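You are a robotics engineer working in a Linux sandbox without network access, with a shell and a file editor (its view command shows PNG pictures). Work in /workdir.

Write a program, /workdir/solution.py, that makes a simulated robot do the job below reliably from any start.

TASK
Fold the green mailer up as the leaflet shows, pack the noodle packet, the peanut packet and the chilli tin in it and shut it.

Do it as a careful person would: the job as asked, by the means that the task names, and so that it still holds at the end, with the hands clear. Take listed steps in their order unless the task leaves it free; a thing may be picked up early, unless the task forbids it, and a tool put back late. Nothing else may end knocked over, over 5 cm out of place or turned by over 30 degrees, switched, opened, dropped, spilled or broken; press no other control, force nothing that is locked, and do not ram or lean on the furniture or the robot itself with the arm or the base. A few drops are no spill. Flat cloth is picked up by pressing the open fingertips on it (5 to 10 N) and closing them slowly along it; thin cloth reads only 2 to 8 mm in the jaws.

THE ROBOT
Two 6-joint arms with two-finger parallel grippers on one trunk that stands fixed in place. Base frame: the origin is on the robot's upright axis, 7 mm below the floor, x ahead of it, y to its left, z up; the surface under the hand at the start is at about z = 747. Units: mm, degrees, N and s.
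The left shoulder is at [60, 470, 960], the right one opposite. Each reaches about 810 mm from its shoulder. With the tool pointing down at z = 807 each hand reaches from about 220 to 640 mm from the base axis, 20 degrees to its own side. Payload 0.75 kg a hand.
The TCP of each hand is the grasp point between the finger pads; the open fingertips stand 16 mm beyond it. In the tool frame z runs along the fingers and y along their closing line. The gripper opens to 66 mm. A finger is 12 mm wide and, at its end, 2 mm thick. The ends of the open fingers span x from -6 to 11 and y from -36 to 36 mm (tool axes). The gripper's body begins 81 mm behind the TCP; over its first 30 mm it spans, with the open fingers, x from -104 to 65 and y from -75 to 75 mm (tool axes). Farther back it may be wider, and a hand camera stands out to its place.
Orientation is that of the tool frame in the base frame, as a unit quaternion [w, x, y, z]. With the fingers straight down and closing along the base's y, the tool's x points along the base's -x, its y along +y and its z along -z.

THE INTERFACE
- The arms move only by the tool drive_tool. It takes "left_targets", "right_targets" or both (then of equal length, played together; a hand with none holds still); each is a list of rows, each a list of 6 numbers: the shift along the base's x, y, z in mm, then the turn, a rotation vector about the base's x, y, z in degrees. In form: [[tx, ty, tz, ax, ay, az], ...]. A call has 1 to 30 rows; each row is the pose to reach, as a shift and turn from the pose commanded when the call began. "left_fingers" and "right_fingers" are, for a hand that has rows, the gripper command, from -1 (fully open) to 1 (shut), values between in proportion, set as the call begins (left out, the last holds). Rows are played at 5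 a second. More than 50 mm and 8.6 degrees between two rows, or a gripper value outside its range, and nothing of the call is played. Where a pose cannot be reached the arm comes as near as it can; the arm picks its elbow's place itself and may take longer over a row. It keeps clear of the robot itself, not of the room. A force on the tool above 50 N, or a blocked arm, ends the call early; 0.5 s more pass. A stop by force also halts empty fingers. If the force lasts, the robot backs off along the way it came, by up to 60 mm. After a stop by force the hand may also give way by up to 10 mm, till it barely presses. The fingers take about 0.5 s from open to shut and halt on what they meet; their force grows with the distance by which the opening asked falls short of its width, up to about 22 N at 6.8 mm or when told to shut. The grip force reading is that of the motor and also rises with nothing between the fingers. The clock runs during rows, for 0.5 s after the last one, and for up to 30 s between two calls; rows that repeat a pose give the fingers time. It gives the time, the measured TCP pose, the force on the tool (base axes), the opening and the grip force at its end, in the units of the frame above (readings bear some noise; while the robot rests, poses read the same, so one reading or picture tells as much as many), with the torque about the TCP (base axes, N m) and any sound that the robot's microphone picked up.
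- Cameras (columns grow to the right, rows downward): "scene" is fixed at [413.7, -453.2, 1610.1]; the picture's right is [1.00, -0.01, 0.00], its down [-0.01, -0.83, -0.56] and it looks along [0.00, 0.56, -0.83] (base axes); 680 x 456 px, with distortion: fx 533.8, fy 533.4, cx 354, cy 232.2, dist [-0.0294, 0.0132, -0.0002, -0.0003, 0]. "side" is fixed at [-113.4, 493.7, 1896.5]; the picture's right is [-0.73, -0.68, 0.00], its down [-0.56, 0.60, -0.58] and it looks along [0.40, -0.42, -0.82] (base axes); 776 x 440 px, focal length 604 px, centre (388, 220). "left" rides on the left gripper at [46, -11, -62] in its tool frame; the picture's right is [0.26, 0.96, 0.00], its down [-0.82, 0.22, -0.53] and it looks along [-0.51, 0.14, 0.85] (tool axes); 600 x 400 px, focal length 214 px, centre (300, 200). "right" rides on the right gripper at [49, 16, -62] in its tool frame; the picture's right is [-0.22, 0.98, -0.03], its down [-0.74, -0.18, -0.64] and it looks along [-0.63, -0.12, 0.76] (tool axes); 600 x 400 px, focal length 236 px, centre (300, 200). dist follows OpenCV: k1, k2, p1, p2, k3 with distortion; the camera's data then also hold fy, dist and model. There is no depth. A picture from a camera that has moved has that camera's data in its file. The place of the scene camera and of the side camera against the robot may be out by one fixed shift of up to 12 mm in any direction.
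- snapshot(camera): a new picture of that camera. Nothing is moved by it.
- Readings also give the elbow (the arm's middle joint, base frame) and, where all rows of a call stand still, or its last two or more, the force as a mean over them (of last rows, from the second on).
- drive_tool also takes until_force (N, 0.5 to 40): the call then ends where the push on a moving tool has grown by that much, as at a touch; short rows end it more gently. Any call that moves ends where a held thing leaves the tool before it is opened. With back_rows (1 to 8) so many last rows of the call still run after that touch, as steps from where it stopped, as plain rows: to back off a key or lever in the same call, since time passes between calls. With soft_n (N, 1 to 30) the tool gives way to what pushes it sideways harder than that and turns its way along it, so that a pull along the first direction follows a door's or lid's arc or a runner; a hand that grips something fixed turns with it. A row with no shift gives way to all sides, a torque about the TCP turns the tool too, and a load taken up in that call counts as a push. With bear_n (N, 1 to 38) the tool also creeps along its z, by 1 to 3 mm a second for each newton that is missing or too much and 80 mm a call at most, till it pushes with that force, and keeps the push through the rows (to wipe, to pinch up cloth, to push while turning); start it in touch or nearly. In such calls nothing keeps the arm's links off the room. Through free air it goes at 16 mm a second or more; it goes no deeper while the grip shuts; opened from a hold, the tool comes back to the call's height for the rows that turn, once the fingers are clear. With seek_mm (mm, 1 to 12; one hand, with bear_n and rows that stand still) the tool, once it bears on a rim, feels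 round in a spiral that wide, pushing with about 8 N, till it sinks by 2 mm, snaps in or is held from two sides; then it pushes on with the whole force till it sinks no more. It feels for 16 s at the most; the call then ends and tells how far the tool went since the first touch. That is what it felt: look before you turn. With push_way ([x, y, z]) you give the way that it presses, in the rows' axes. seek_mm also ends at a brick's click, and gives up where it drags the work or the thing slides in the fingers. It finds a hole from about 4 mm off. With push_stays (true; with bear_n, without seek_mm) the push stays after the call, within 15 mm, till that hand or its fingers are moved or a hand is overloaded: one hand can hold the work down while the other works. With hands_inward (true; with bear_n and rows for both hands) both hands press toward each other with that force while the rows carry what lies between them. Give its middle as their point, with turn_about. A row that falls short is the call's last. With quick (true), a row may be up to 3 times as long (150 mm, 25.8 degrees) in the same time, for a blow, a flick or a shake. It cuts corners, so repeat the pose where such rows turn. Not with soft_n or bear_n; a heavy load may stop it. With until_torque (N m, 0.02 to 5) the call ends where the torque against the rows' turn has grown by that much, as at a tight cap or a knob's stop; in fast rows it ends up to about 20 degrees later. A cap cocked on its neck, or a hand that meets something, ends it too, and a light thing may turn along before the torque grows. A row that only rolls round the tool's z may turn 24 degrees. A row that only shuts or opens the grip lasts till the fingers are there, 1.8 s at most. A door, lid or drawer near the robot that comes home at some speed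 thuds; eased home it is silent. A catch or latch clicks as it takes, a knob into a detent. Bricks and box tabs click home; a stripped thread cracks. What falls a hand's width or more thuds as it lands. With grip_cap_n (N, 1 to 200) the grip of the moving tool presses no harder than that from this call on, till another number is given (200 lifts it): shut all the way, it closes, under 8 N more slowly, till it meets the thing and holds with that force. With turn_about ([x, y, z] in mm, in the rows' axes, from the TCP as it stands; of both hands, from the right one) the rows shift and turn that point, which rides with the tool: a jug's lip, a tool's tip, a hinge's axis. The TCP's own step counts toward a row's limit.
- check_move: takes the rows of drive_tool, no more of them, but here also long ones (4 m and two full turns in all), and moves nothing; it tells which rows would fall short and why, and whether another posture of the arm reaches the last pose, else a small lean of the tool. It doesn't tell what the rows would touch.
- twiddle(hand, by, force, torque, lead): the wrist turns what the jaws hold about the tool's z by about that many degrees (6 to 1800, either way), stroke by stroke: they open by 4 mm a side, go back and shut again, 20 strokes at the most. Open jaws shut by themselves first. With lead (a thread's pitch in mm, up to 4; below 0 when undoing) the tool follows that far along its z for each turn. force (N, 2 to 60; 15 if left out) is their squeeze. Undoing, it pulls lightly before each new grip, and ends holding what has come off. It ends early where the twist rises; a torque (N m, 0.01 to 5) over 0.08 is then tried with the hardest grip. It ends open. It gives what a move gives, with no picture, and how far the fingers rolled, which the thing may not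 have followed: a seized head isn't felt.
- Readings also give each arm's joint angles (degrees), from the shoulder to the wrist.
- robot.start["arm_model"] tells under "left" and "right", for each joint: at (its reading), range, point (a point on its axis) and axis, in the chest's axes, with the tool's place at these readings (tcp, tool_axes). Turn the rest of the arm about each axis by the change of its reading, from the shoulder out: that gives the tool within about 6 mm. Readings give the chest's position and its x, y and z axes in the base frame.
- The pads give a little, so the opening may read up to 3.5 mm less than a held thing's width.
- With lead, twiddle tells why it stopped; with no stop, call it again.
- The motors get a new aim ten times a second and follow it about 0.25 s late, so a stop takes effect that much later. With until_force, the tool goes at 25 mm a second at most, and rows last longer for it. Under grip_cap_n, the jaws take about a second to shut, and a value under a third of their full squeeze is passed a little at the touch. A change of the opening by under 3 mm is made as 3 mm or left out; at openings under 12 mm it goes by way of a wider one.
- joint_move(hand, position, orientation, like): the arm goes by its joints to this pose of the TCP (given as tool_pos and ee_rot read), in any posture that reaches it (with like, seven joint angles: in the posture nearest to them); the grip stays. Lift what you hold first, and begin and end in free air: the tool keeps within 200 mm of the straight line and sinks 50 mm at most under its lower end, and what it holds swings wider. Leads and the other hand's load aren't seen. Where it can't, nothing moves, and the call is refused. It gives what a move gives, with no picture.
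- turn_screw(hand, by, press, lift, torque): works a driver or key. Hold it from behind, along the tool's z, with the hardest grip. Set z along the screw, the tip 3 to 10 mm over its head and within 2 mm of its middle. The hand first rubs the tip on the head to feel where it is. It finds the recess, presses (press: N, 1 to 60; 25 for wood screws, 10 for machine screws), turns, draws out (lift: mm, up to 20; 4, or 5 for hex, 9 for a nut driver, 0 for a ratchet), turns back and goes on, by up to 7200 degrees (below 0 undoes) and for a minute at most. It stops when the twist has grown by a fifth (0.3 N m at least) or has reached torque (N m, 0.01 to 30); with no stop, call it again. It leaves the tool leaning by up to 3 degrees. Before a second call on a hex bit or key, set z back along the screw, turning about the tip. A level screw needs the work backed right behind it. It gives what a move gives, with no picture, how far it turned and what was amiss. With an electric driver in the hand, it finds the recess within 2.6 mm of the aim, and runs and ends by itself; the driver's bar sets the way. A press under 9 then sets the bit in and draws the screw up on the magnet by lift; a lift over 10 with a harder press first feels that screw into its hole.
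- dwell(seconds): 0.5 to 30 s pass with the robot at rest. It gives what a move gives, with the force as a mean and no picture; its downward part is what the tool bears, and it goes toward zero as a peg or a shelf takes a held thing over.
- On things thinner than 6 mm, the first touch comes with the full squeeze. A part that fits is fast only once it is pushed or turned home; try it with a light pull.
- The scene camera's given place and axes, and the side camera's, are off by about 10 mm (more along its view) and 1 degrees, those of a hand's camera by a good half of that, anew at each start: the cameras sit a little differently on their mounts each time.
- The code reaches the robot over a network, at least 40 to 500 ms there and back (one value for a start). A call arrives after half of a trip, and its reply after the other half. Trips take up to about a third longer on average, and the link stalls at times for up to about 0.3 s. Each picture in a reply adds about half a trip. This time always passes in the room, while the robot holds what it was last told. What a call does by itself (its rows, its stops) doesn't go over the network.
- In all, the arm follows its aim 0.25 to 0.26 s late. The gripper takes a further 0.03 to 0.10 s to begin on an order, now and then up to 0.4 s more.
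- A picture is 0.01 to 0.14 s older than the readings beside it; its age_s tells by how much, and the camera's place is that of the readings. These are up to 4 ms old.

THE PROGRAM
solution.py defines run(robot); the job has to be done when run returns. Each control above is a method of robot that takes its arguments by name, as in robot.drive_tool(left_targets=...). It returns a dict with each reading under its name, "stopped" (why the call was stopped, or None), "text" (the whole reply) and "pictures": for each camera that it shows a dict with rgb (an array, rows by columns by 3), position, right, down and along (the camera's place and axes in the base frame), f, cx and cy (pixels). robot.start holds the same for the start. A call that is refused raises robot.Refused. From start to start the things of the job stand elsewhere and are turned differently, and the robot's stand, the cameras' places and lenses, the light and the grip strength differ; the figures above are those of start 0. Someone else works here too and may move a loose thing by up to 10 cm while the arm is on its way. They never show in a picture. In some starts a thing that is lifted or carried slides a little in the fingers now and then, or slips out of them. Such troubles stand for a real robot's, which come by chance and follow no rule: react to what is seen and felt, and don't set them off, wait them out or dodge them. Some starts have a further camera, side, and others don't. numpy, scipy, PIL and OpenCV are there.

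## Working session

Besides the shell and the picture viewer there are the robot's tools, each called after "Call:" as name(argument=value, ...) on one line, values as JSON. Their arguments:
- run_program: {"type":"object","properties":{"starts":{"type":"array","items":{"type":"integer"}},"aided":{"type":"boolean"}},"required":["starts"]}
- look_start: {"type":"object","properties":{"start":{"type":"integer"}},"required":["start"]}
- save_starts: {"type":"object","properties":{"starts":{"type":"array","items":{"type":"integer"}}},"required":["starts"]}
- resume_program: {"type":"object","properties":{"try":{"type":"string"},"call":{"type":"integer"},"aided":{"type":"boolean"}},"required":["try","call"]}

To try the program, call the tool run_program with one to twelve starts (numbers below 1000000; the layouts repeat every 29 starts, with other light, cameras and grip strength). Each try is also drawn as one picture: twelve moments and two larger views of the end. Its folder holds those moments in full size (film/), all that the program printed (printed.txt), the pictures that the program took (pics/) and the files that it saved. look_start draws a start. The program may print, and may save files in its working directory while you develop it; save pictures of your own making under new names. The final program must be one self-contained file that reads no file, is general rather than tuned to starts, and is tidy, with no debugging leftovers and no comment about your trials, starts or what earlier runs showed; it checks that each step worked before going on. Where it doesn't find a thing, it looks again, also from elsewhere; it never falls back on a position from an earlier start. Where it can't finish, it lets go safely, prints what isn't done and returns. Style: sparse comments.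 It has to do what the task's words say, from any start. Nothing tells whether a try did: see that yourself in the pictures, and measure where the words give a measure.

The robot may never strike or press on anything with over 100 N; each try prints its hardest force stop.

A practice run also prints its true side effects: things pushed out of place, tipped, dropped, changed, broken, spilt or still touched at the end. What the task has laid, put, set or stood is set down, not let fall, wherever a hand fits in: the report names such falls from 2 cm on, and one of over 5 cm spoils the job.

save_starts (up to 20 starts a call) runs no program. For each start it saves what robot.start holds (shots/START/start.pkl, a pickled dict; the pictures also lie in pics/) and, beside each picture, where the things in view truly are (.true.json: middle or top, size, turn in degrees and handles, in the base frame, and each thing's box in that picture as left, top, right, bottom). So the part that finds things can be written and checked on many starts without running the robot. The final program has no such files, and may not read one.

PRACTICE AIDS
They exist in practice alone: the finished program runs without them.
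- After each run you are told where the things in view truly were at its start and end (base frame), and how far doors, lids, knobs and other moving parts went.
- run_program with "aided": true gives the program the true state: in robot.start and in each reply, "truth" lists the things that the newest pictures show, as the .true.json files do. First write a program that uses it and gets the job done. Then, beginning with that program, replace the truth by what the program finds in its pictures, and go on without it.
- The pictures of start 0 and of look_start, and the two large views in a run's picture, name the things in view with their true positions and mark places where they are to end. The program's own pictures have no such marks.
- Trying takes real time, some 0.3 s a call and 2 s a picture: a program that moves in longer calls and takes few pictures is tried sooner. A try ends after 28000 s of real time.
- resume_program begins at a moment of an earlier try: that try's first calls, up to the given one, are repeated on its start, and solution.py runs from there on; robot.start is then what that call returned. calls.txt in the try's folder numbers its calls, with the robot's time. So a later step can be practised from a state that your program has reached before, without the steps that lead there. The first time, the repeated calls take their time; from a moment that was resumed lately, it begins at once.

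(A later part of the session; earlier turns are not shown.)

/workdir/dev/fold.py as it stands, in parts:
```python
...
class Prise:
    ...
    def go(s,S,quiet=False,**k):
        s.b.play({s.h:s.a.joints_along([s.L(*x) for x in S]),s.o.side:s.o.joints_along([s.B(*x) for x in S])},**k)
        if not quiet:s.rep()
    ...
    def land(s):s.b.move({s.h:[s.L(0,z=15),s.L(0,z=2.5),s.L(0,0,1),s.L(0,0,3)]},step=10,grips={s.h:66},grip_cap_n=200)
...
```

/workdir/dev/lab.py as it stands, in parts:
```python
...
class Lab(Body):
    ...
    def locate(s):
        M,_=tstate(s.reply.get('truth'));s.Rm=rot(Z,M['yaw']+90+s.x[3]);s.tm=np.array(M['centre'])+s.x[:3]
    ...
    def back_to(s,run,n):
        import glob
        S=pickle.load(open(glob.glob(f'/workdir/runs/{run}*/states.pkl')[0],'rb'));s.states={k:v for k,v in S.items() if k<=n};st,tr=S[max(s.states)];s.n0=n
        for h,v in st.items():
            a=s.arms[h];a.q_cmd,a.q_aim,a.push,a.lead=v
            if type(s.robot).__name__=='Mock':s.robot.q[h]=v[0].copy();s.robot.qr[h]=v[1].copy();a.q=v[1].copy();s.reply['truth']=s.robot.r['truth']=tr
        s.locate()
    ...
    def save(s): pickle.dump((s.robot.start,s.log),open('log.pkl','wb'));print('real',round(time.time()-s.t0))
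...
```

```bash
cd /workdir && cat dev/lab.py dev/steps.py dev/fold.py && cat solution.py && cat mk
```

```text
import numpy as np,pickle,time
from motion import *
from vis import *
np.set_printoptions(precision=1,suppress=True,linewidth=200)
NAMES={'front wall':'front','back wall':'back','lid':'lid','tuck flap':'tuck'}
for a,n in(('left','L'),('right','R')):
    for k,v in{'outer wall':'outer','wall top':'top','inner wall':'inner','front ear':'fear','back ear':'bear','lid wing':'wing'}.items():NAMES[a+' '+k]=v+n
def tstate(tr):
    A={};M=None
    for t in tr or []:
        if t['name']=='green mailer':M=t
        elif t['name'][13:] in NAMES and 'now' in t:A[NAMES[t['name'][13:]]]=t['now']
    return M,A
def lean(az,tilt):
    return rot(Z,az)@np.array([np.sin(np.radians(tilt)),0,-np.cos(np.radians(tilt))])
def ori(az,tilt,roll):
    """fingers point toward azimuth az, tilt from vertical. roll 0: block on the upper side, hand camera beneath, closing line level"""
    return rot(Z,az)@rot(Y,-tilt)@rot(Z,roll)@np.diag([-1.,1,-1])
class Lab(Body):
    def __init__(s,robot,run='/workdir/runs/004_start0'):
        st,_=pickle.load(open(run+'/log.pkl','rb'))
        super().__init__(robot,{'arm_model':st['arm_model']})
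        s.x=np.load(run+'/cal.npy');s.arms['left'].offset=s.x[4:10];s.arms['right'].offset=s.x[16:22]
        s.log=[];s.states={};s.n0=0;s.dy={'left':0,'right':0};s.locate();s.t0=time.time()
    def locate(s):
        M,_=tstate(s.reply.get('truth'));s.Rm=rot(Z,M['yaw']+90+s.x[3]);s.tm=np.array(M['centre'])+s.x[:3]
    def P(s,u,v,z,R): return s.Rm@[u,v,z]+s.tm,s.Rm@R
    def take(s,r):
        super().take(r)
        ex={k:v for k,v in r.items() if not k.startswith(('left_','right_','chest','text','time','truth','pictures','stops so','stopped in')) and 'joints allow' not in k and v}
        if ex:print('  !',ex)
    def keep(s):
        s.states[s.robot._n-1+s.n0]={h:(a.q_cmd,a.q_aim,a.push,a.lead) for h,a in s.arms.items()},s.reply.get('truth');pickle.dump(s.states,open('states.pkl','wb'))
    def play(s,*a,**k):r=super().play(*a,**k);s.keep();return r
    def jump(s,*a,**k):super().jump(*a,**k);s.keep()
    def back_to(s,run,n):
        import glob
        S=pickle.load(open(glob.glob(f'/workdir/runs/{run}*/states.pkl')[0],'rb'));s.states={k:v for k,v in S.items() if k<=n};st,tr=S[max(s.states)];s.n0=n
        for h,v in st.items():
            a=s.arms[h];a.q_cmd,a.q_aim,a.push,a.lead=v
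            if type(s.robot).__name__=='Mock':s.robot.q[h]=v[0].copy();s.robot.qr[h]=v[1].copy();a.q=v[1].copy();s.reply['truth']=s.robot.r['truth']=tr
        s.locate()
    def rep(s,tag='',hs=SIDES):
        M,A=tstate(s.reply.get('truth'));o=f"{tag:8s} #{s.robot._n-1+s.n0}"
        for h in hs:
            a=s.arms[h];d=s.dy[h];p,R=a.pose();pa,Ra,_=a.aim();p=p+R[:,1]*d;e=(p-pa-Ra[:,1]*d)@s.Rm;p=(p-s.tm)@s.Rm
            o+=f" {h[0]}{p} e{e} F{(a.force@s.Rm).round().astype(int)} L{(a.load(Y*s.dy[h])@s.Rm).round().astype(int)} w{a.width:.0f}"
        if M:o+=f" M{np.array(M['centre']).astype(int)} {M['yaw']:.0f}/{M['tilt']:.0f}"
        print(o,' '.join(f'{k}={v:.0f}' for k,v in sorted(A.items()) if abs(v)>.9))
    def snap(s,*cs):
        for c in cs:
            r=s.robot.snapshot(camera=c);s.log.append(('pic',c,r['pictures'][c],s.reply,r.get('truth')));s.reply={**s.reply,'truth':r.get('truth')}
    def save(s): pickle.dump((s.robot.start,s.log),open('log.pkl','wb'));print('real',round(time.time()-s.t0))
    def F(s,u,v,z,R,dy=0,dx=0,f=(0,0,0)):
        p,R=s.P(u,v,z,R);o=R[:,1]*dy+R[:,0]*dx;f=s.Rm@f;return p-o,R,np.r_[f,np.cross(o,f)]
    def ang(s,*names):
        A=tstate(s.reply.get('truth'))[1];return '/'.join(f"{A.get(n,np.nan):.0f}" for n in names)
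    def rel(s,h,dy=0):
        M,_=tstate(s.reply.get('truth'));p,R=s.arms[h].pose()
        return (p+R[:,1]*dy-np.array(M['centre'])-s.x[:3])@rot(Z,M['yaw']+90+s.x[3])
c=lambda t:np.cos(np.radians(t));s=lambda t:np.sin(np.radians(t));tn=lambda t:np.tan(np.radians(t))
U,V=X,Y
def T(tu,tv,closing):
    """fingers point down and toward +u by tu, toward +v by tv"""
    return frame(rot(X,tv)@rot(Y,-tu)@-Z,np.array(closing,float))
def wrench(pose,f,at=np.zeros(3)): return (pose[0],pose[1],np.r_[f,np.cross(pose[1]@at,f)])
def follow(b,h,steps,dy=0,f=0,chunk=2,every=0,fmax=25,grips=None,names=()):
    """steps: (point, R, normal) in the mailer frame"""
    a=b.arms[h];at=Y*dy;b.dy[h]=dy;out=[]
    for i in range(0,len(steps),chunk):
        part=steps[i:i+chunk]
        r=b.move({h:[b.F(*p,R,dy,f=f*np.array(n)) for p,R,n in part]},step=12,grips=grips);grips=None
        n=b.Rm@part[-1][2];pt=lambda pose:pose[0]+pose[1]@at
        soft=n@(pt(a.tip_at(a.q_aim+a.give(a.q_aim,wrench(a.aim(),n,at)[2])))-pt(a.aim()));e=n@(pt(a.aim())-pt(a.pose()))
        out.append(f"{b.ang(*names)}:{f+e/soft:.0f}N{e:+.0f}");f=float(np.clip(f+.8*e/soft,0,fmax))
        if r:break
    print('  ',' '.join(out));return f
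def hold(b,h,u,v,R,w=50,f=26,z=5.5):
    b.move({h:[b.F(u,v,25,R),b.F(u,v,z+3,R)]},grips={h:w});b.move({h:[b.F(u,v,z,R,f=(0,0,-k)) for k in(0,f/4,f*.6,f)]});b.dy[h]=0;b.locate()
def up(b,h,d):
    p,R=b.arms[h].pose();b.move({h:[(p+b.Rm@np.array(k,float),R) for k in d]})
def drag(b,h,x,y,yaw,f=9):
    p,R=b.arms[h].pose();b.locate();d=yaw-logm(b.Rm)[2];t=np.array([x,y,b.tm[2]])
    b.move({h:[wrench((b.tm+(t-b.tm)*k+rot(Z,d*k)@(p-b.tm),rot(Z,d*k)@R),-f*Z) for k in np.linspace(0,1,12)]})
    if type(b.robot).__name__=='Mock':M=tstate(b.reply['truth'])[0];M['centre'][:2]=x,y;M['yaw']=yaw-90
    b.locate()
def ready(b,h,poses,rise=0):
    a=b.arms[h];best=None
    q0,_=a.solve(*poses[0][:2]);flip=q0+a.offset;flip[[3,5]]-=180*np.sign(flip[[3,5]]);flip[4]*=-1
    for k,seed in enumerate((q0,flip-a.offset)):
        q=seed;room=99;pitch=99
        for p0,p1 in zip(poses[:1]+poses,poses):
            for p,R,_ in between(p0,p1,30,8):
                q1,r=a.solve(p,R,q);room=min(room,r,50-np.abs(q1-q).max());q=q1;pitch=min(pitch,abs(q[4]))
        if best is None or (best[0]<10 and room>best[0]):best=(room,seed,k,pitch)
    if best[0]<8 or best[3]<12:print('   ready',h,'room %.0f pitch %.0f'%(best[0],best[3]))
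    if best[2] or np.abs(best[1]-a.q)[3:].max()>120:
        sg=1 if h=='left' else -1;qp,_=a.solve(np.array([350,440*sg,900.]),ori(0,0,0))
        for q in(a.q_aim,best[1]):
            q=np.r_[qp[:3],q[3:]];b.jump(h,a.tip_at(q),q)
    elif rise:
        p,R=a.pose();z=b.tm[2]+rise+60
        if p[2]<z:b.jump(h,(np.r_[p[:2],z],R))
        b.jump(h,(np.r_[poses[0][0][:2],z],poses[0][1]),best[1])
    b.jump(h,poses[0],best[1])
def brace(b,h,f):
    p,R,w=b.arms[h].aim();return (p,R,np.r_[(b.Rm@np.array(f,float))[:2],w[2],0,0,0])
def mark(b,name):
    pickle.dump({h:(a.q_cmd,a.q_aim,a.push,a.lead) for h,a in b.arms.items()},open(f'mark_{name}.pkl','wb'));print('MARK',name,b.robot._n)
def resume(b,run,name):
    import glob
    for h,v in pickle.load(open(glob.glob(f'/workdir/runs/{run}*/mark_{name}.pkl')[0],'rb')).items():
        a=b.arms[h];a.q_cmd,a.q_aim,a.push,a.lead=v
        if type(b.robot).__name__=='Mock':b.robot.q[h]=v[0].copy();b.robot.qr[h]=v[1].copy();a.q=v[1].copy()
from lab import *
def wall_pose(sg,th,r,e,delta,phi):
    """contact on the outer face of the right ear, e along the ear from its crease (below 0: on the wall)"""
    rr=np.array([sg*c(th),0,s(th)]);n=np.array([-sg*s(th),0,c(th)]);ee=-V*c(delta)+n*s(delta);m=V*s(delta)+n*c(delta)
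    p=np.array([sg*56.5,-90,0])+r*rr+(e*ee-1.6*m if e>0 else -e*V-1.6*n)
    return p,frame(-(ee*c(phi)+rr*s(phi)),m),n
def enter(b,sg):
    F=b.F;R=ori(90,55,-90);dy=-33;u=80*sg;b.dy['right']=dy;name='bearR' if sg>0 else 'fearR'
    def arc(t,r,f=0): return F(u,-90-r*c(t),r*s(t),R,dy,f=(0,f*c(t),-f*s(t)))
    for N in(10,10,12):
        b.move({'right':[arc(15,62),arc(5,60),arc(.2,58)]},step=8,grips={'right':66})
        b.move({'right':[arc(.2,55),arc(.2,52,1),arc(.2,52,N/2),arc(.2,52,N),arc(.2,52,N),arc(.2,52,N)]+[arc(t,52,N) for t in (3,8,14,20,24)]+[arc(20,52,N/2),arc(15,62)]});b.rep('free',['right']);b.locate()
        if float(b.ang(name))>1.5:break
    b.move({'right':[arc(2,62),arc(.5,57),arc(.5,46,3)]},step=5);b.rep('under',['right'])
CARRY=((0,26,42,12,0),(0,30,34,24,0),(3,36,22,35,0),(8,42,10,35,3),(14,46,0,33,6),(20,47,-8,28,9),(26,47,-8,24,12),(32,47,-8,21,14),(38,47,-8,18,16),(44,47,-8,15,17),(50,47,-8,12,18),(56,47,-8,8,19),(62,47,-8,4,20),(68,47,-8,0,20),(74,47,-8,-4,20),(80,47,-8,-8,20))
def carry(sg):
    out=[]
    for th,r,e,d,phi in CARRY:
        p,_,n=wall_pose(sg,th,r,e,d,phi);out.append((p,wall_pose(sg,th,r,e,max(d,35-th),phi)[1],n))
    return out
def top_fork(th,r,v=-20,phi=90):
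    p,R,n=wall_pose(-1,th,r,-90-v,0,phi);return (*(p+1.6*n),R)
def rehold(b,h,u,v,R,w=66,f=20):
    up(b,h,[(0,0,15)]);hold(b,h,u,v,R,w,f)
def low(b,u,v,z,az,tilt=50,f=(0,0,0)):return b.F(u,v,z,ori(az,tilt,-90),-33,f=f)
def free_strip(b):
    a=b.arms['right'];E=-224.6;b.dy['right']=-33
    def L(z,d,N=0,D=0,t=25):return low(b,0,E+d,z,90,t,(0,N,-D))
    b.move({'right':[L(6,-6),L(0,-5),L(-1.3,-5,0,1),L(-1.3,-5,0,3)]},step=8,grips={'right':66})
    b.play({'right':a.joints_along([L(-1.3,-3,2,3),L(-1.3,-1,4,3),L(-1.3,0,6,3),L(-1.3,0,7,3),L(-1.3,0,7,3),L(-1.3,0,6,1),L(6,0,5),L(16,1,5),L(26,2.6,5),L(30,0,0),L(30,-10,0)])});b.rep('freed',['right']);b.locate()
def scoop(b,u):
    b.move({'right':[low(b,u,-236,20,90),low(b,u,-233,0,90)]},step=15)
    b.move({'right':[low(b,u,-232,-.5,90,f=(0,0,-3)),low(b,u,-214,-.5,90,f=(0,3,-2)),low(b,u,-208,12,90)]},step=4);b.rep('under',['right'])
OTHER={'left':'right','right':'left'}
def prise(b,h,piv,az,r0,top=34,N=8,tilt=6,roll=-90):
    a=b.arms[h];o=OTHER[h];dy=33*np.sign(roll);b.dy[h]=dy;d=rot(Z,az)@U
    def arc(t,dr,N=0,D=0):
        e=-d*c(t)+Z*s(t)
        return b.F(*(np.r_[piv,-.5]+(r0+dr)*e),ori(az,tilt,roll),dy,f=-N*e-D*Z)
    def go(L):b.play({h:a.joints_along([arc(*x) for x in L]),o:b.arms[o].joints_along([brace(b,o,-.4*x[2]*d) for x in L])})
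    b.move({h:[arc(10,6),arc(2,4),arc(0,4,0,1),arc(0,4,0,4)]},step=8,grips={h:66})
    go([(0,4-k*4,N*k,4) for k in np.linspace(.2,1,6)]+[(0,0,N,D) for D in np.linspace(4,0,10)]);b.rep('dock',[h])
    p,R=a.pose();q=(p+R[:,1]*dy-b.tm)@b.Rm;piv=np.array(piv)+((q[:2]-piv)@d[:2]+r0)*d[:2]
    go([(t,0,N) for t in[0,.7,1.4,2.5,4]+list(range(7,top+1,3))]+[(top,0,N*.7)]*10);b.rep('prise',[h])
    go([(top-4,0,N*.5),(top-8,0,N*.2),(top-10,4,0),(top-10,10,0)]);b.rep('let',[h]);b.locate()
def need(b,name,lo):
    if type(b.robot).__name__!='Mock' and not float(b.ang(name))>=lo:b.save();raise SystemExit(f'abort {name} {b.ang(name)}')
def free_strip(b,h='right',cap=4):
    a=b.arms[h];sg=1 if h=='left' else -1;b.dy[h]=-33;N=1.5*cap
    def L(t,N=0,D=0,dr=4):
        e=sg*V*c(t)+Z*s(t);return low(b,*(sg*V*(134.6+dr)+90*e),-90*sg,10,-N*e-D*Z)
    def go(S,**k):b.play({h:a.joints_along([L(*x) for x in S])},**k);b.rep('prise',[h])
    b.move({h:[L(6),L(1.5),L(0,0,1),L(0,0,3)]},step=8,grips={h:66})
    go([(0,2,D) for D in (3,2,1,1,1,3,6,9,12,12)],grips={h:20},grip_cap_n=2)
    go([(0,N,D) for D in (12,10,8,6,4,3,2)]+[(t,N) for t in(0,.5,1,2,3,5,7,10,13,16,19,22,25,28,30,30,30,30,30,30,30)],grips={h:20},grip_cap_n=cap)
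    go([(30,0),(28,0,0,12)],grips={h:66},grip_cap_n=200);b.locate()
from steps import *
def heading(d):return np.degrees(np.arctan2(d[1],d[0]))
class Prise:
    def __init__(s,b,h,panel,edge,tilt=10,roll=-90,names=None,hinge=None):
        s.b,s.h,s.panel,s.tilt,s.roll=b,h,panel,tilt,roll;s.a=b.arms[h];s.dy=b.dy[h]=33*np.sign(roll);s.names=names or [panel]
        _,piv,way,_=PANELS[hinge or panel];s.edge,s.pivot,s.inward=np.r_[edge,0.],np.r_[piv,0.],-np.r_[way,0.];s.axis=np.array([way[1],-way[0],0.])
        s.o=b.arms[OTHER[h]];s.hold=s.o.aim()
    def L(s,t,N=0,D=0,out=4,z=0,tilt=None):
        Rt=rot(s.axis,t);p=s.pivot+Rt@(s.edge-s.pivot)-out*s.inward+z*Z
        return s.b.F(*p,ori(heading(s.inward),tilt or s.tilt,s.roll),s.dy,f=N*s.inward-D*Z)
    def B(s,t,N=0,*_):
        p0,R0,w0=s.hold;f=-.5*N*(s.b.Rm@s.inward);return p0,R0,np.r_[f[:2],w0[2],0,0,np.cross(s.L(t)[0]-p0,f)[2]]
    def go(s,S,quiet=False,**k):
        s.b.play({s.h:s.a.joints_along([s.L(*x) for x in S]),s.o.side:s.o.joints_along([s.B(*x) for x in S])},**k)
        if not quiet:s.rep()
    def rep(s):
        b,a=s.b,s.a;M,A=tstate(b.reply['truth']);Rp,tp=panel_frames(A)[s.panel];f=b.rel(s.h,np.sign(s.roll)*a.width/2);e=Rp@s.edge+tp
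        print(f"  #{b.robot._n-1+b.n0} z{e[2]:.1f} finger{f-e} w{a.width:.0f} L{(a.load(Y*s.dy)@b.Rm).round(1)} yaw{M['yaw']}",' '.join(f"{A.get(n,np.nan):.1f}" for n in s.names))
    def land(s):s.b.move({s.h:[s.L(0,z=15),s.L(0,z=2.5),s.L(0,0,1),s.L(0,0,3)]},step=10,grips={s.h:66},grip_cap_n=200)
def tap(b,h,u,v):
    R=ori(90,5,-90);b.move({h:[b.F(u,v,20,R,-33),b.F(u,v,3,R,-33),b.F(u,v,1.6,R,-33,f=(0,0,-6)),b.F(u,v,20,R,-33)]},step=15,grips={h:66})
def bw(t,r=72,v=-72,gap=0):
    n=np.array([-s(t),0,c(t)]);p=np.array([56.5+r*c(t),v,r*s(t)])-(gap+6)*n
    return (*p,ori(np.interp(t,(40,80,150),(125,118,100)),np.interp(t,(40,120,160),(72,70,55)),-90))
def bfork(t,r=80,v=-72,gap=0):
    Rt=rot(-V,t);return (*(np.array([56.5,0,0])+Rt@[r,v,-np.interp(t,(0,8,85),(.3,8,4))-gap]),ori(*(np.interp(t,(10,85),k) for k in((82,92),(60,68),(-90,-15)))),-33)
def mock(b):return type(b.robot).__name__=='Mock'
def lift(b,h,panel,edge,top,cap,rise=0,roll=-90,names=None,hinge=None,tilt=7,D=22):
    a=b.arms[h];N=cap+1
    for k in range(5):
        P=Prise(b,h,panel,edge,tilt,roll,names,hinge)
        if k==0:ready(b,h,[P.L(0,z=40),P.L(0),P.L(top)],rise=60*(a.pose()[0][2]<900));b.snap(h)
        P.land();P.go([(0,3,k,2) for k in (3,2,1,1,3,6,D*.6,D,D)],True,grips={h:22},grip_cap_n=2)
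        P.go([(0,N,k,2) for k in (D,D*.6,5,3,2,1)]+[(t,N,0,2,rise*t/15) for t in(0,1,2,4,7,10)],grips={h:22},grip_cap_n=cap)
        if a.width>28:P.go([(t,N,0,2,rise,tilt+(t-10)*.4) for t in list(np.arange(13,top+1,3))+[top]*4])
        P.go([(top,0,0,2,rise),(top,0,0,12,rise)],grips={h:66},grip_cap_n=200);b.locate()
        if float(b.ang(hinge or panel))>5 or mock(b):return P
    b.save();raise SystemExit('no entry')
def fw(t,lap=13,v=-25,gap=0,up=0,tilt=27,w=30):
    n=np.array([s(t),0,c(t)]);e=np.array([-c(t),0,s(t)]);R=ori(0,tilt,90)
    p=np.array([-56.5,v,up])+63*e-1.6*n+lap*(R[:,2] if t<90-tilt else -e)-gap*(-R[:,1] if t<90-tilt else n)
    return (*p,R,w/2)
def push(b,pose,t,f,sg,**k):return b.F(*pose(t,**k),f=f*np.array([-sg*s(t),0,c(t)]))
import sys; sys.path.insert(0,'/workdir/dev')
from fold import *
def run(robot):
    b=Lab(robot);F=b.F;h='right';R=[h];b.back_to('050',49);a=b.arms[h];D=22
    for cap,tilt in((5,7),(7,7)):
        N=cap+1;P=Prise(b,h,'front',(-119.4,-35),tilt,90)
        P.land();P.rep();P.go([(0,3,k,2) for k in (3,2,1,1,3)],grips={h:22},grip_cap_n=2);P.go([(0,3,k,2) for k in (6,D*.6,D,D)])
        P.go([(0,N,k,2) for k in (D,D*.6,5,3)],grips={h:22},grip_cap_n=cap);b.snap(h)
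        P.go([(0,N,k,2) for k in (2,1)]+[(t,N,0,2) for t in(0,1,2,4)])
        for t in(8,12,15,18,21,25):
            if a.width>28:P.go([(t,N,0,2)])
            if t==12:b.snap(h)
        P.go([(t,0,0,2),(t,0,0,12)],grips={h:66},grip_cap_n=200);b.locate()
    b.save()
#!/bin/bash
python3 /workdir/tools/mock.py "$@" 2>&1 | cut -c1-200 > /tmp/mk.txt; head -4 /tmp/mk.txt; [ $(wc -l < /tmp/mk.txt) -gt 4 ] && tail -n +5 /tmp/mk.txt | tail -5; true
```

```bash
cd /workdir && cat dev/vis.py dev/geo.py tools/mock.py tools/montage.py
```

```text
import cv2
import numpy as np
from kin import *

CARD = 3.2
HALF_U, HALF_V, WALL = 56.5, 93.3, 63.0


def _mirror(half):
    return half + [(u, -v) for u, v in half[::-1]]


def _panels():
    """name: (parent, point on the crease, way in which the panel lies from it, outline on the flat blank)"""
    out = {
        "base": (None, (0, 0), (1, 0), _mirror([(-56.5, 93.3), (56.5, 93.3)])),
        "front": ("base", (-56.5, 0), (-1, 0), _mirror([(-56.5, 90.5), (-119.4, 90.5), (-119.4, 11), (-111.6, 8), (-108.6, 2)])),
        "back": ("base", (56.5, 0), (1, 0), _mirror([(56.5, 90.5), (119.5, 90.5)])),
        "lid": ("back", (119.5, 0), (1, 0), _mirror([(119.5, 83), (229.7, 83)])),
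        "tuck": ("lid", (228.7, 0), (1, 0), _mirror([(228.7, 77.4), (266, 77.4), (276.5, 74.2), (283, 67.7), (286.3, 58)])),
    }
    ear = [(59.5, 90), (58, 138), (61, 142.1), (101.3, 142.4), (115.9, 117), (117.4, 90)]
    wing = [(122, 82), (124, 93), (132.2, 106.8), (146.6, 121.3), (168.3, 136.1), (203.8, 136.1), (223, 82)]
    for s, n in ((1, "L"), (-1, "R")):
        def side(points, k=1):
            return [(k * u, s * v) for u, v in points]
        out["outer" + n] = ("base", (0, s * 93.3), (0, s), side([(-58, 93.3), (-58, 157), (58, 157), (58, 93.3)]))
        out["top" + n] = ("outer" + n, (0, s * 156.3), (0, s), side([(-53.6, 156.3), (-53.6, 163.2), (53.6, 163.2), (53.6, 156.3)]))
        out["inner" + n] = ("top" + n, (0, s * 163.2), (0, s), side([(-53.6, 163.2), (-50.7, 224.6), (50.7, 224.6), (53.6, 163.2)]))
        out["fear" + n] = ("front", (0, s * 90), (0, s), side(ear, -1))
        out["bear" + n] = ("back", (0, s * 90), (0, s), side(ear))
        out["wing" + n] = ("lid", (0, s * 82), (0, s), side(wing))
    return out


PANELS = _panels()


def panel_frames(angles):
    frames = {}
    for name, (parent, pivot, way, _) in PANELS.items():
        if parent is None:
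            frames[name] = (np.eye(3), np.zeros(3))
            continue
        R0, t0 = frames[parent]
        R = rot((way[1], -way[0], 0), angles.get(name, 0.0))
        p = np.array([*pivot, 0.0])
        frames[name] = (R0 @ R, t0 + R0 @ (p - R @ p))
    return frames


def _edge_samples(gap=5.0):
    rows = []
    for i, (_, _, _, poly) in enumerate(PANELS.values()):
        poly = np.array(poly, float)
        nxt = np.roll(poly, -1, 0)
        turn = np.sign(np.sum(poly[:, 0] * nxt[:, 1] - poly[:, 1] * nxt[:, 0]))
        for e, (a, b) in enumerate(zip(poly, nxt)):
            n = int(np.linalg.norm(b - a) / gap)
            t = unit(b - a)
            for k in range(n):
                rows.append([i, *(a + (b - a) * (k + 0.5) / n), 0, *t, 0, turn * t[1], -turn * t[0], 0, e])
    rows = np.array(rows)
    return rows[:, 0].astype(int), rows[:, 1:4], rows[:, 4:7], rows[:, 7:10], rows[:, 10].astype(int)


S_PANEL, S_POINT, S_ALONG, S_OUT, S_EDGE = _edge_samples()


class Picture:
    def __init__(self, data):
        self.rgb = np.asarray(data["rgb"], np.uint8)
        self.p = np.array(data["position"], float)
        self.R = Rot.from_matrix(np.array([data["right"], data["down"], data["along"]], float).T).as_matrix()
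        self.f = np.array([data["f"], data.get("fy", data["f"])], float)
        self.c = np.array([data["cx"], data["cy"]], float) - 0.5
        self.dist = np.array(data["dist"], float) if data.get("dist") is not None else None
        self.h, self.w = self.rgb.shape[:2]
        self.smooth = cv2.GaussianBlur(self.rgb.astype(np.float32), (0, 0), 0.7)
        lg = np.log(self.smooth + 6)
        chroma = np.dstack([lg[..., 1] - lg[..., 0], lg[..., 1] - lg[..., 2]])
        bright = self.smooth.min(2)
        grey = (bright > 0.6 * np.percentile(bright, 95)) & (self.smooth.max(2) < 250) & (np.abs(chroma).max(2) < 0.33)
        self.cast = np.median(chroma[grey], 0) if grey.sum() > 500 else np.zeros(2)
        self.chroma = (chroma - self.cast).astype(np.float32)
        self.green = np.minimum(self.chroma[..., 0], self.chroma[..., 1] * 1.3)

    def pixels(self, local):
        xy = local[..., :2] / np.maximum(local[..., 2:], 5.0)
        if self.dist is not None:
            k1, k2, p1, p2, k3 = self.dist
            x, y = xy[..., 0], xy[..., 1]
            r2 = np.minimum(x * x + y * y, 2.0)
            k = 1 + r2 * (k1 + r2 * (k2 + r2 * k3))
            xy = np.stack([x * k + 2 * p1 * x * y + p2 * (r2 + 2 * x * x), y * k + p1 * (r2 + 2 * y * y) + 2 * p2 * x * y], -1)
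        return xy * self.f + self.c


def sample(image, px):
    px = px.astype(np.float32)
    return cv2.remap(image, px[..., 0], px[..., 1], cv2.INTER_LINEAR, borderMode=cv2.BORDER_REPLICATE)


def silhouette(pic, R, t, angles):
    """R, t take the mailer's frame to the camera's."""
    frames = list(panel_frames(angles).values())
    Rs = np.array([R @ f[0] for f in frames])
    ts = np.array([R @ f[1] + t for f in frames])
    mask = np.zeros((pic.h, pic.w), np.uint8)
    for Rp, tp, (_, _, _, poly) in zip(Rs, ts, PANELS.values()):
        px = pic.pixels(np.c_[poly, np.zeros(len(poly))] @ Rp.T + tp)
        cv2.fillPoly(mask, [np.round(np.clip(px, -8000, 8000) * 8).astype(np.int32)], 1, shift=3)
    Rk = Rs[S_PANEL]
    P = np.einsum("nij,nj->ni", Rk, S_POINT) + ts[S_PANEL]
    px = pic.pixels(P)
    along = pic.pixels(P + np.einsum("nij,nj->ni", Rk, S_ALONG)) - px
    n = np.c_[along[:, 1], -along[:, 0]] / (np.linalg.norm(along, axis=1, keepdims=True) + 1e-9)
    n *= np.sign(np.sum(n * (pic.pixels(P + np.einsum("nij,nj->ni", Rk, S_OUT)) - px), 1, keepdims=True))
    face = np.sign(np.sum(n * (pic.pixels(P + Rk[:, :, 2]) - px), 1)) * CARD / 2
    px = pic.pixels(P + Rk[:, :, 2] * face[:, None])
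    ok = (P[:, 2] > 25) & (px > 3).all(1) & (px < [pic.w - 4, pic.h - 4]).all(1)
    scale = pic.f[0] / np.maximum(P[:, 2:], 25)
    for d in (np.full_like(scale, 2.0), np.maximum(4.5, 5 * scale)):
        ok &= sample(mask, (px + n * d)[None])[0] == 0
    idx = np.flatnonzero(ok)
    return idx, face[idx], px[idx], n[idx], mask


def find_edges(pic, px, n, reach):
    """The distance along each normal to the nearest place where green ends (nan if none)."""
    s = np.arange(-reach - 4, reach + 4.1, 0.5)
    line = px[:, None] + n[:, None] * s[None, :, None]
    green = sample(pic.green, line)
    colour = sample(pic.smooth, line)
    step = np.zeros(green.shape)
    step[:, 1:-1] = (colour[:, 2:] - colour[:, :-2]) @ np.array([0.4, 0.3, 0.3])
    inside, outside = np.roll(green, 6, 1), np.roll(green, -6, 1)
    red_in, red_out = np.roll(colour[..., 0], 6, 1), np.roll(colour[..., 0], -6, 1)
    good = (inside > 0.15) & (outside < 0.5 * inside) & (red_out > 1.25 * red_in)
    good &= (step >= np.roll(step, 1, 1)) & (step > np.roll(step, -1, 1)) & (step > 0.12 * (red_out - red_in))
    good[:, :8] = good[:, -8:] = False
    k = np.argmin(np.where(good, np.abs(s), 1e9), 1).clip(1, len(s) - 2)
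    i = np.arange(len(px))
    a, b, c = step[i, k - 1], step[i, k], step[i, k + 1]
    return np.where(good[i, k], s[k] + 0.25 * (a - c) / np.minimum(a - 2 * b + c, -1e-6), np.nan)
"""offline clearance checks and drawing"""
import cv2, numpy as np
from scipy.spatial import ConvexHull
from motion import *
from vis import PANELS, panel_frames
def box(x,y,z): return [(a,b,c) for a in x for b in y for c in z]
_c={}
def parts(w,side='right'):
    key=(round(w),side)
    if key in _c:return _c[key]
    P={}
    for s,n in((1,'f+'),(-1,'f-')):
        h=w/2
        P[n]=box((-2,9),(s*h,s*(h+2.5)),(15.5,))+box((-19,26),(s*h,s*(h+20)),(-35,))+box((-25,32),(s*h,s*(h+20)),(-50,-75))
    P['rail']=box((-25,38),(-75,75),(-75,-100))
    P['block']=box((-112,-60),(-21,21),(-92,-145))+box((-30,),(-21,21),(-110,-145))
    cy=16 if side=='right' else -11
    P['cam']=box((34,65),(cy-18,cy+18),(-52,-88))
    P['motor']=box((-32,32),(-32,32),(-100,-225))
    out={}
    for n,v in P.items():
        v=np.array(v,float)-TIP;H=ConvexHull(v)
        pts=[v]
        for a,b,c in H.simplices:
            for i,j in((a,b),(b,c),(a,c)):
                k=int(np.linalg.norm(v[i]-v[j])/8)+2;pts.append(np.linspace(v[i],v[j],k))
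        out[n]=(v,H.simplices,np.unique(H.equations.round(5),axis=0),np.unique(np.vstack(pts).round(1),axis=0))
    _c[key]=out;return out
def dist(pts,pose,w,side):
    L=(pts-pose[0])@pose[1]
    return {n:(L@e[:,:3].T+e[:,3]).max(1).min() for n,(v,_,e,_) in parts(w,side).items()}
def cloud(pose,w,side): return np.vstack([p[3] for p in parts(w,side).values()])@pose[1].T+pose[0]
def _pp():
    o={}
    for n,(_,_,_,poly) in PANELS.items():
        poly=np.array(poly,np.float32);lo,hi=poly.min(0),poly.max(0)
        g=[(a,b) for a in np.arange(lo[0],hi[0],4) for b in np.arange(lo[1],hi[1],4) if cv2.pointPolygonTest(poly,(float(a),float(b)),False)>0]
        for a,b in zip(poly,np.roll(poly,-1,0)):g+=list(np.linspace(a,b,int(np.linalg.norm(a-b)/2)+2))
        o[n]=np.c_[np.array(g),np.zeros(len(g))]
    return o
PP=_pp()
def check(hands,angles,lim=8):
    """hands {side:(pose,w)} in the mailer frame"""
    out=[];F=panel_frames(angles)
    for s,(pose,w) in hands.items():
        for n,(R,t) in F.items():
            for k,d in dist(PP[n]@R.T+t,pose,w,s).items():
                if d-1.6<lim:out.append(f'{s[0]}.{k}-{n}:{d-1.6:.0f}')
        for k,p in parts(w,s).items():
            z=(p[0]@pose[1].T+pose[0])[:,2].min()+1.6
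            if z<lim:out.append(f'{s[0]}.{k}-table:{z:.0f}')
    if len(hands)==2:
        d=dist(cloud(*hands['left'],'left'),*hands['right'],'right');k=min(d,key=d.get)
        if d[k]<30:out.append(f'HANDS r.{k}:{d[k]:.0f}')
    return ' '.join(out)
def draw(hands,angles,az=-120,el=30,size=330,scale=.62,centre=(20,0,70),text=''):
    d=-np.array([np.cos(np.radians(el))*np.cos(np.radians(az)),np.cos(np.radians(el))*np.sin(np.radians(az)),np.sin(np.radians(el))])
    r=unit(np.cross(d,Z));C=np.array([r,np.cross(d,r),d])
    img=np.full((size,size,3),235,np.uint8);zb=np.full((size,size),1e9);yy,xx=np.mgrid[:size,:size]
    def poly(v,col):
        q=(v-centre)@C.T*scale+[size/2,size/2,0];n=np.cross(q-q.mean(0),np.roll(q,-1,0)-q.mean(0)).sum(0)
        if abs(n[2])<1e-6:return
        m=np.zeros((size,size),np.uint8);cv2.fillPoly(m,[np.round(q[:,:2]).astype(np.int32)],1)
        z=np.clip(q[0,2]-(n[0]*(xx-q[0,0])+n[1]*(yy-q[0,1]))/n[2],q[:,2].min(),q[:,2].max());k=(m>0)&(z<zb);zb[k]=z[k]
        img[k]=np.array(col)*(.45+.55*abs(unit(n)@unit([.3,.6,.7])))
    for i,(n,(R,t)) in enumerate(panel_frames(angles).items()):
        p=np.array(PANELS[n][3]);poly(np.c_[p,np.zeros(len(p))]@R.T+t,(70+i%3*25,170+i%2*30,70))
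    for s,(pose,w) in hands.items():
        for n,(v,tri,_,_) in parts(w,s).items():
            for t in tri:poly(v[t]@pose[1].T+pose[0],(220,120,90) if s=='left' else (90,110,230))
    cv2.putText(img,text,(3,14),0,.45,(0,0,0));return img
def sheet(imgs,name,cols=4):
    imgs=list(imgs)+[np.zeros_like(imgs[0])]*(-len(imgs)%cols)
    cv2.imwrite(name,np.vstack([np.hstack(imgs[i:i+cols]) for i in range(0,len(imgs),cols)]))
import pickle
_st=pickle.load(open('/workdir/shots/0/start.pkl','rb'));CH={s:Chain(_st,s) for s in SIDES}
def joints(side,poses,boxpose,w=0,show=True):
    Rm=rot(Z,boxpose[2]);tm=np.array([*boxpose[:2],749.]);q=np.array([0,0,90,0,90,0.]);out=[]
    for p,R in poses:
        pw,Rw=Rm@p+tm,Rm@R;q,m=CH[side].ik(pw-Rw@TIP,Rw,q);C=cloud((pw,Rw),w,side)
        out.append((q,m,np.maximum(C[:,0]-183,C[:,2]-839).min()))
        if show:print('   ',q.round().astype(int),'room %.0f platform %.0f'%out[-1][1:])
    return out
import sys;sys.path.insert(0,'/workdir/dev')
from kin import *
import pickle,runpy,copy,io,contextlib
class Mock:
    class Refused(Exception):pass
    def __init__(s,st):
        s.start=st;s.r=dict(st);s.ch={h:Chain(st,h) for h in('left','right')};s.q={h:s.ch[h].at.copy() for h in s.ch};s._n=0
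        import motion;s.arms={h:motion.Arm(st,h) for h in s.ch};s.qr={h:s.q[h].copy() for h in s.ch}
        for h in s.ch:s.q[h]=s.q[h]-s.arms[h].sag(s.q[h])
    def to(s,h,p,R,near=None):
        q,m=s.ch[h].ik(p,R,s.q[h] if near is None else near)
        if m<0:print('LIMIT',s._n,h,q.round(),file=sys.stderr)
        if near is None and np.abs(q-s.q[h]).max()>25:print('FAST',s._n,h,s.q[h].round(),q.round(),file=sys.stderr)
        s.q[h]=q;a=s.arms[h];c=q+a.sag(q);s.qr[h]=np.clip(s.qr[h],c-a.friction,c+a.friction)
    def out(s):
        s._n+=1
        for h in s.ch:
            p,R=s.ch[h].fk(s.qr[h]);s.r[h+'_tool_pos']=p.tolist();s.r[h+'_ee_rot']=to_quat(R);s.r[h+'_joint angles']=np.insert(s.qr[h],2,0).tolist()
        return dict(s.r)
    def joint_move(s,hand,position,orientation,like=None):
        s.to(hand,np.array(position),from_quat(orientation),np.array(like)[JOINTS]);return s.out()
    def drive_tool(s,**k):
        for h in s.ch:
            if h+'_targets' in k:
                p,R=s.ch[h].fk(s.q[h]);assert len(k[h+'_targets'])<=30
                for r in k[h+'_targets']:s.to(h,p+r[:3],expm(r[3:])@R)
                if h+'_fingers' in k:s.r[h+'_width']=33*(1-k[h+'_fingers'])
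        return s.out()
    def snapshot(s,camera):return s.out()
    def dwell(s,seconds):return s.out()
if __name__=='__main__':
    import os;os.chdir('/tmp')
    st,_=pickle.load(open('/workdir/runs/004_start0/log.pkl','rb'))
    m=Mock(st)
    with contextlib.redirect_stdout(io.StringIO()): runpy.run_path('/workdir/solution.py')['run'](m)
    print('ok',m._n)
import sys,cv2,numpy as np
def montage(files,cols,scale,out,labels=None):
    ims=[]
    for i,f in enumerate(files):
        im=cv2.imread(f) if isinstance(f,str) else f
        im=cv2.resize(im,None,fx=scale,fy=scale,interpolation=cv2.INTER_AREA if scale<1 else cv2.INTER_CUBIC)
        lab=labels[i] if labels else (f[-28:] if isinstance(f,str) else str(i))
        cv2.putText(im,lab,(3,12),0,0.42,(0,0,0),3);cv2.putText(im,lab,(3,12),0,0.42,(0,255,255),1)
        ims.append(im)
    h=max(i.shape[0] for i in ims);w=max(i.shape[1] for i in ims)
    rows=(len(ims)+cols-1)//cols
    M=np.zeros((rows*h,cols*w,3),np.uint8)
    for i,im in enumerate(ims):
        M[i//cols*h:i//cols*h+im.shape[0],i%cols*w:i%cols*w+im.shape[1]]=im
    cv2.imwrite(out,M)
if __name__=='__main__':
    montage(sys.argv[4:],int(sys.argv[2]),float(sys.argv[3]),sys.argv[1])
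```

View /workdir/start0/pics/000_scene.png

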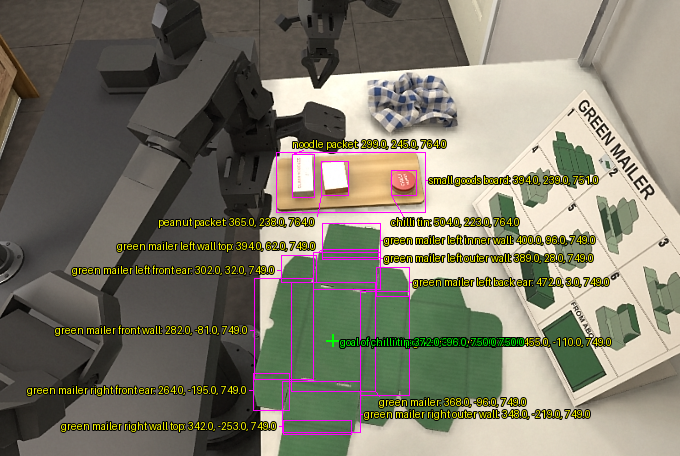

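```bash
cd /workdir && ls runs | tail -20; ls runs/051_start0 runs/051_start0/pics runs/048_start0/film; cat runs/048_start0/solution.py; cat /tmp/full50.py
```

```text
032_start0
033_start0
034_start0
035_start0
036_start0
037_start0
038_start0
039_start0
040_start0
041_start0
042_start0
043_start0
044_start0
045_start0
046_start0
047_start0
048_start0
049_start0
050_start0
051_start0
runs/048_start0/film:
00_13s.png
01_23s.png
02_30s.png
03_43s.png
04_57s.png
05_64s.png
06_79s.png
07_90s.png
08_103s.png
09_118s.png
10_129s.png
11_141s.png

runs/051_start0:
calls.txt
film
film.png
log.pkl
pics
printed.txt
solution.py
states.pkl

runs/051_start0/pics:
077_right.json
077_right.png
082_right.json
082_right.png
093_right.json
093_right.png
098_right.json
098_right.png
import sys; sys.path.insert(0,'/workdir/dev')
from fold import *
def run(robot):
    b=Lab(robot);F=b.F;R=['right'];b.back_to('047',23);b.dy['right']=-33
    b.move({'right':[F(*bfork(0,80,-135,-25)),F(*bfork(0,80,-124,-3)),F(*bfork(0,80,-122),f=(0,0,-1)),F(*bfork(0,80,-92),f=(0,0,-1))]},step=12)
    b.move({'right':[F(*bfork(0,80,-72),f=(0,3,-1))]},step=4);b.rep('in',R);b.snap('right')
    for t,w in((60,0),(60,2),(85,0),(85,1),(85,3),(85,9)):
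        b.move({'right':[F(*bfork(k)) for k in np.linspace(t*.15,t,6)]+[F(*bfork(t))]*(5*w)});x=b.ang('back','lid','wingR');need(b,'back',20)
        b.move({'right':[F(*bfork(k)) for k in np.linspace(t,t*.35,5)[1:]]});print(t,w,x,b.ang('back','lid','wingR'),end=' | ')
    print();b.rep('85');b.move({'right':[F(*bfork(30,v=-160)),F(*bw(36,v=-160))]});rehold(b,'left',0,175,ori(-60,43,0),50)
    b.move({'right':[F(*bw(36,v=-160))]*3+[F(*bw(36))]},grips={'right':0});b.dy['right']=0
    for t,w in((120,0),(120,3),(150,0),(150,3)):
        b.move({'right':[F(*bw(k)) for k in np.linspace(t*.4,t,8)]+[F(*bw(t))]*(5*w)});b.rep('top',R)
        b.move({'right':[F(*bw(k)) for k in np.linspace(t,t*.45,7)[1:]]});print(t,w,b.ang('back','lid','wingR'))
    b.take(robot.dwell(seconds=10));b.rep('rest')
    b.save()
import sys; sys.path.insert(0,'/workdir/dev')
from fold import *
def run(robot):
    b=Lab(robot);F=b.F;h='right';R=[h];b.back_to('049',46)
    lift(b,h,'front',(-119.4,-35),55,5,roll=90);b.rep('A')
    up(b,h,[(0,0,50)]);rehold(b,'left',0,180,ori(-75,43,0),66,24)
    ready(b,h,[F(*bw(38,v=-190)),F(*bw(38)),F(*bw(90)),F(*bw(160))],rise=130)
    b.move({h:[F(*bw(36,v=-160))]*3+[F(*bw(36))]},grips={h:0});b.dy[h]=0;b.snap('scene')
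    b.move({h:[push(b,bw,t,3*min(1,(t-36)/50),1) for t in list(np.linspace(40,158,14))+[158]*20]});b.rep('top',R)
    b.move({h:[F(*bw(t)) for t in np.linspace(150,75,7)]+[F(*bw(75,v=-190))]});b.rep('back',R);b.locate()
    t0=float(b.ang('front'));t0=t0 if t0>5 else 30
    ready(b,h,[F(*fw(t0,gap=8,up=50)),F(*fw(t0)),F(*fw(90)),F(*fw(160))],rise=60)
    b.move({h:[F(*fw(t0,gap=8,up=40)),F(*fw(t0,gap=8))]},step=15,grips={h:30});b.dy[h]=-15
    b.move({h:[push(b,fw,t,4*min(1,(t-t0)/50),-1) for t in list(np.linspace(t0,158,14))+[158]*20]});b.rep('top',R)
    b.move({h:[F(*fw(t)) for t in np.linspace(150,75,7)]+[F(*fw(75,up=50))]});b.rep('front');b.snap('scene','right')
    b.save()
```

View /workdir/runs/048_start0/film.png

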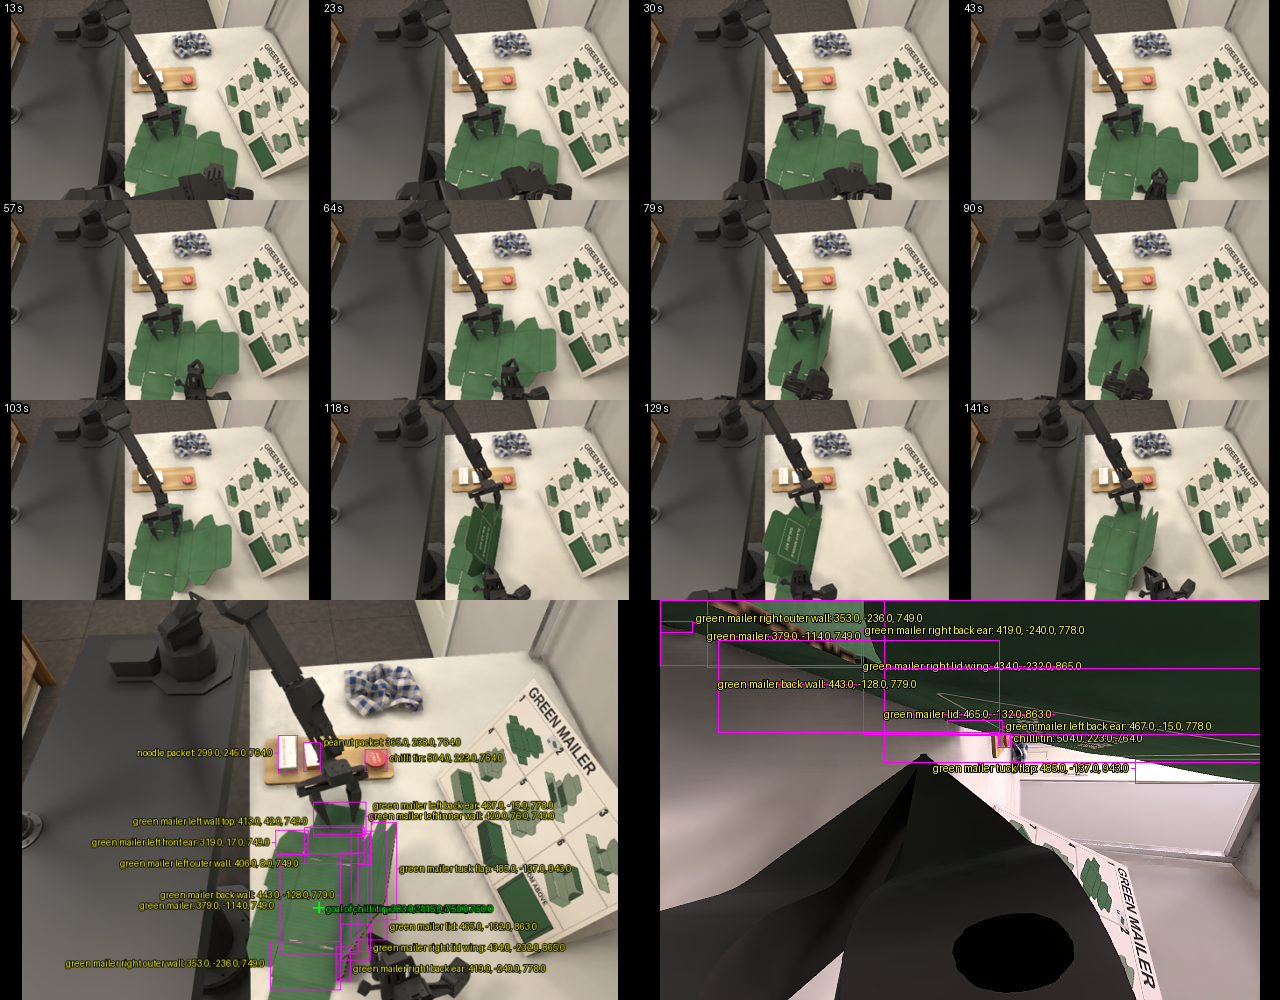

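View /workdir/view/a.png

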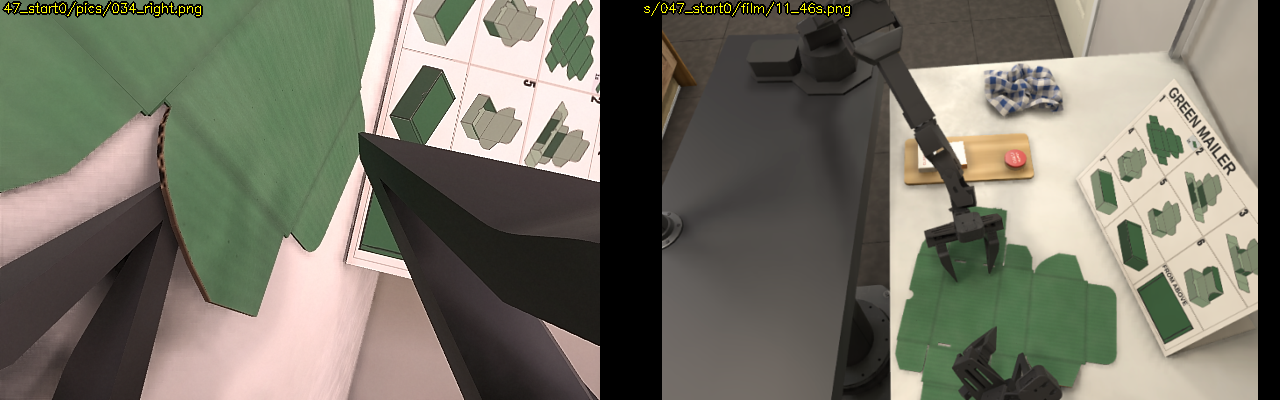

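```bash
cd /workdir && cat > solution.py <<'E'
import sys; sys.path.insert(0,'/workdir/dev')
from fold import *
def run(robot):
    b=Lab(robot);F=b.F;h='right';R=[h];b.back_to('050',49);a=b.arms[h];D=22
    for cap,tilt in((4,7),(4,7)):
        N=cap+1;P=Prise(b,h,'front',(-119.4,-25),tilt,90)
        P.land();P.go([(0,3,k,2) for k in (3,2,1,1,3,6,D*.6,D,D)],True,grips={h:22},grip_cap_n=2)
        P.go([(0,3,k,2) for k in (D,D*.6,5,3,2,1)]+[(t,3,0,2) for t in(0,1,2,3,3)])
        P.go([(3,0,0,4)]*3+[(0,0,k,4) for k in(0,1,3)],grips={h:66},grip_cap_n=200)
        P.go([(0,3,k,2) for k in (3,2,1,1,3,4,4)],grips={h:22},grip_cap_n=2)
        P.go([(0,N,k,2) for k in (4,3,2,1)]+[(t,N,0,2) for t in(0,1,2,4)],grips={h:22},grip_cap_n=cap)
        for t in(8,12,15,18,21,25,30,35,40):
            if a.width>28:P.go([(t,N,0,2,0,tilt+max(0,t-10)*.4)])
        if a.width>28:break
        P.go([(t,0,0,2),(t,0,0,12)],grips={h:66},grip_cap_n=200);b.locate()
    b.save()
E
./mk
```

```text
ok 14
```

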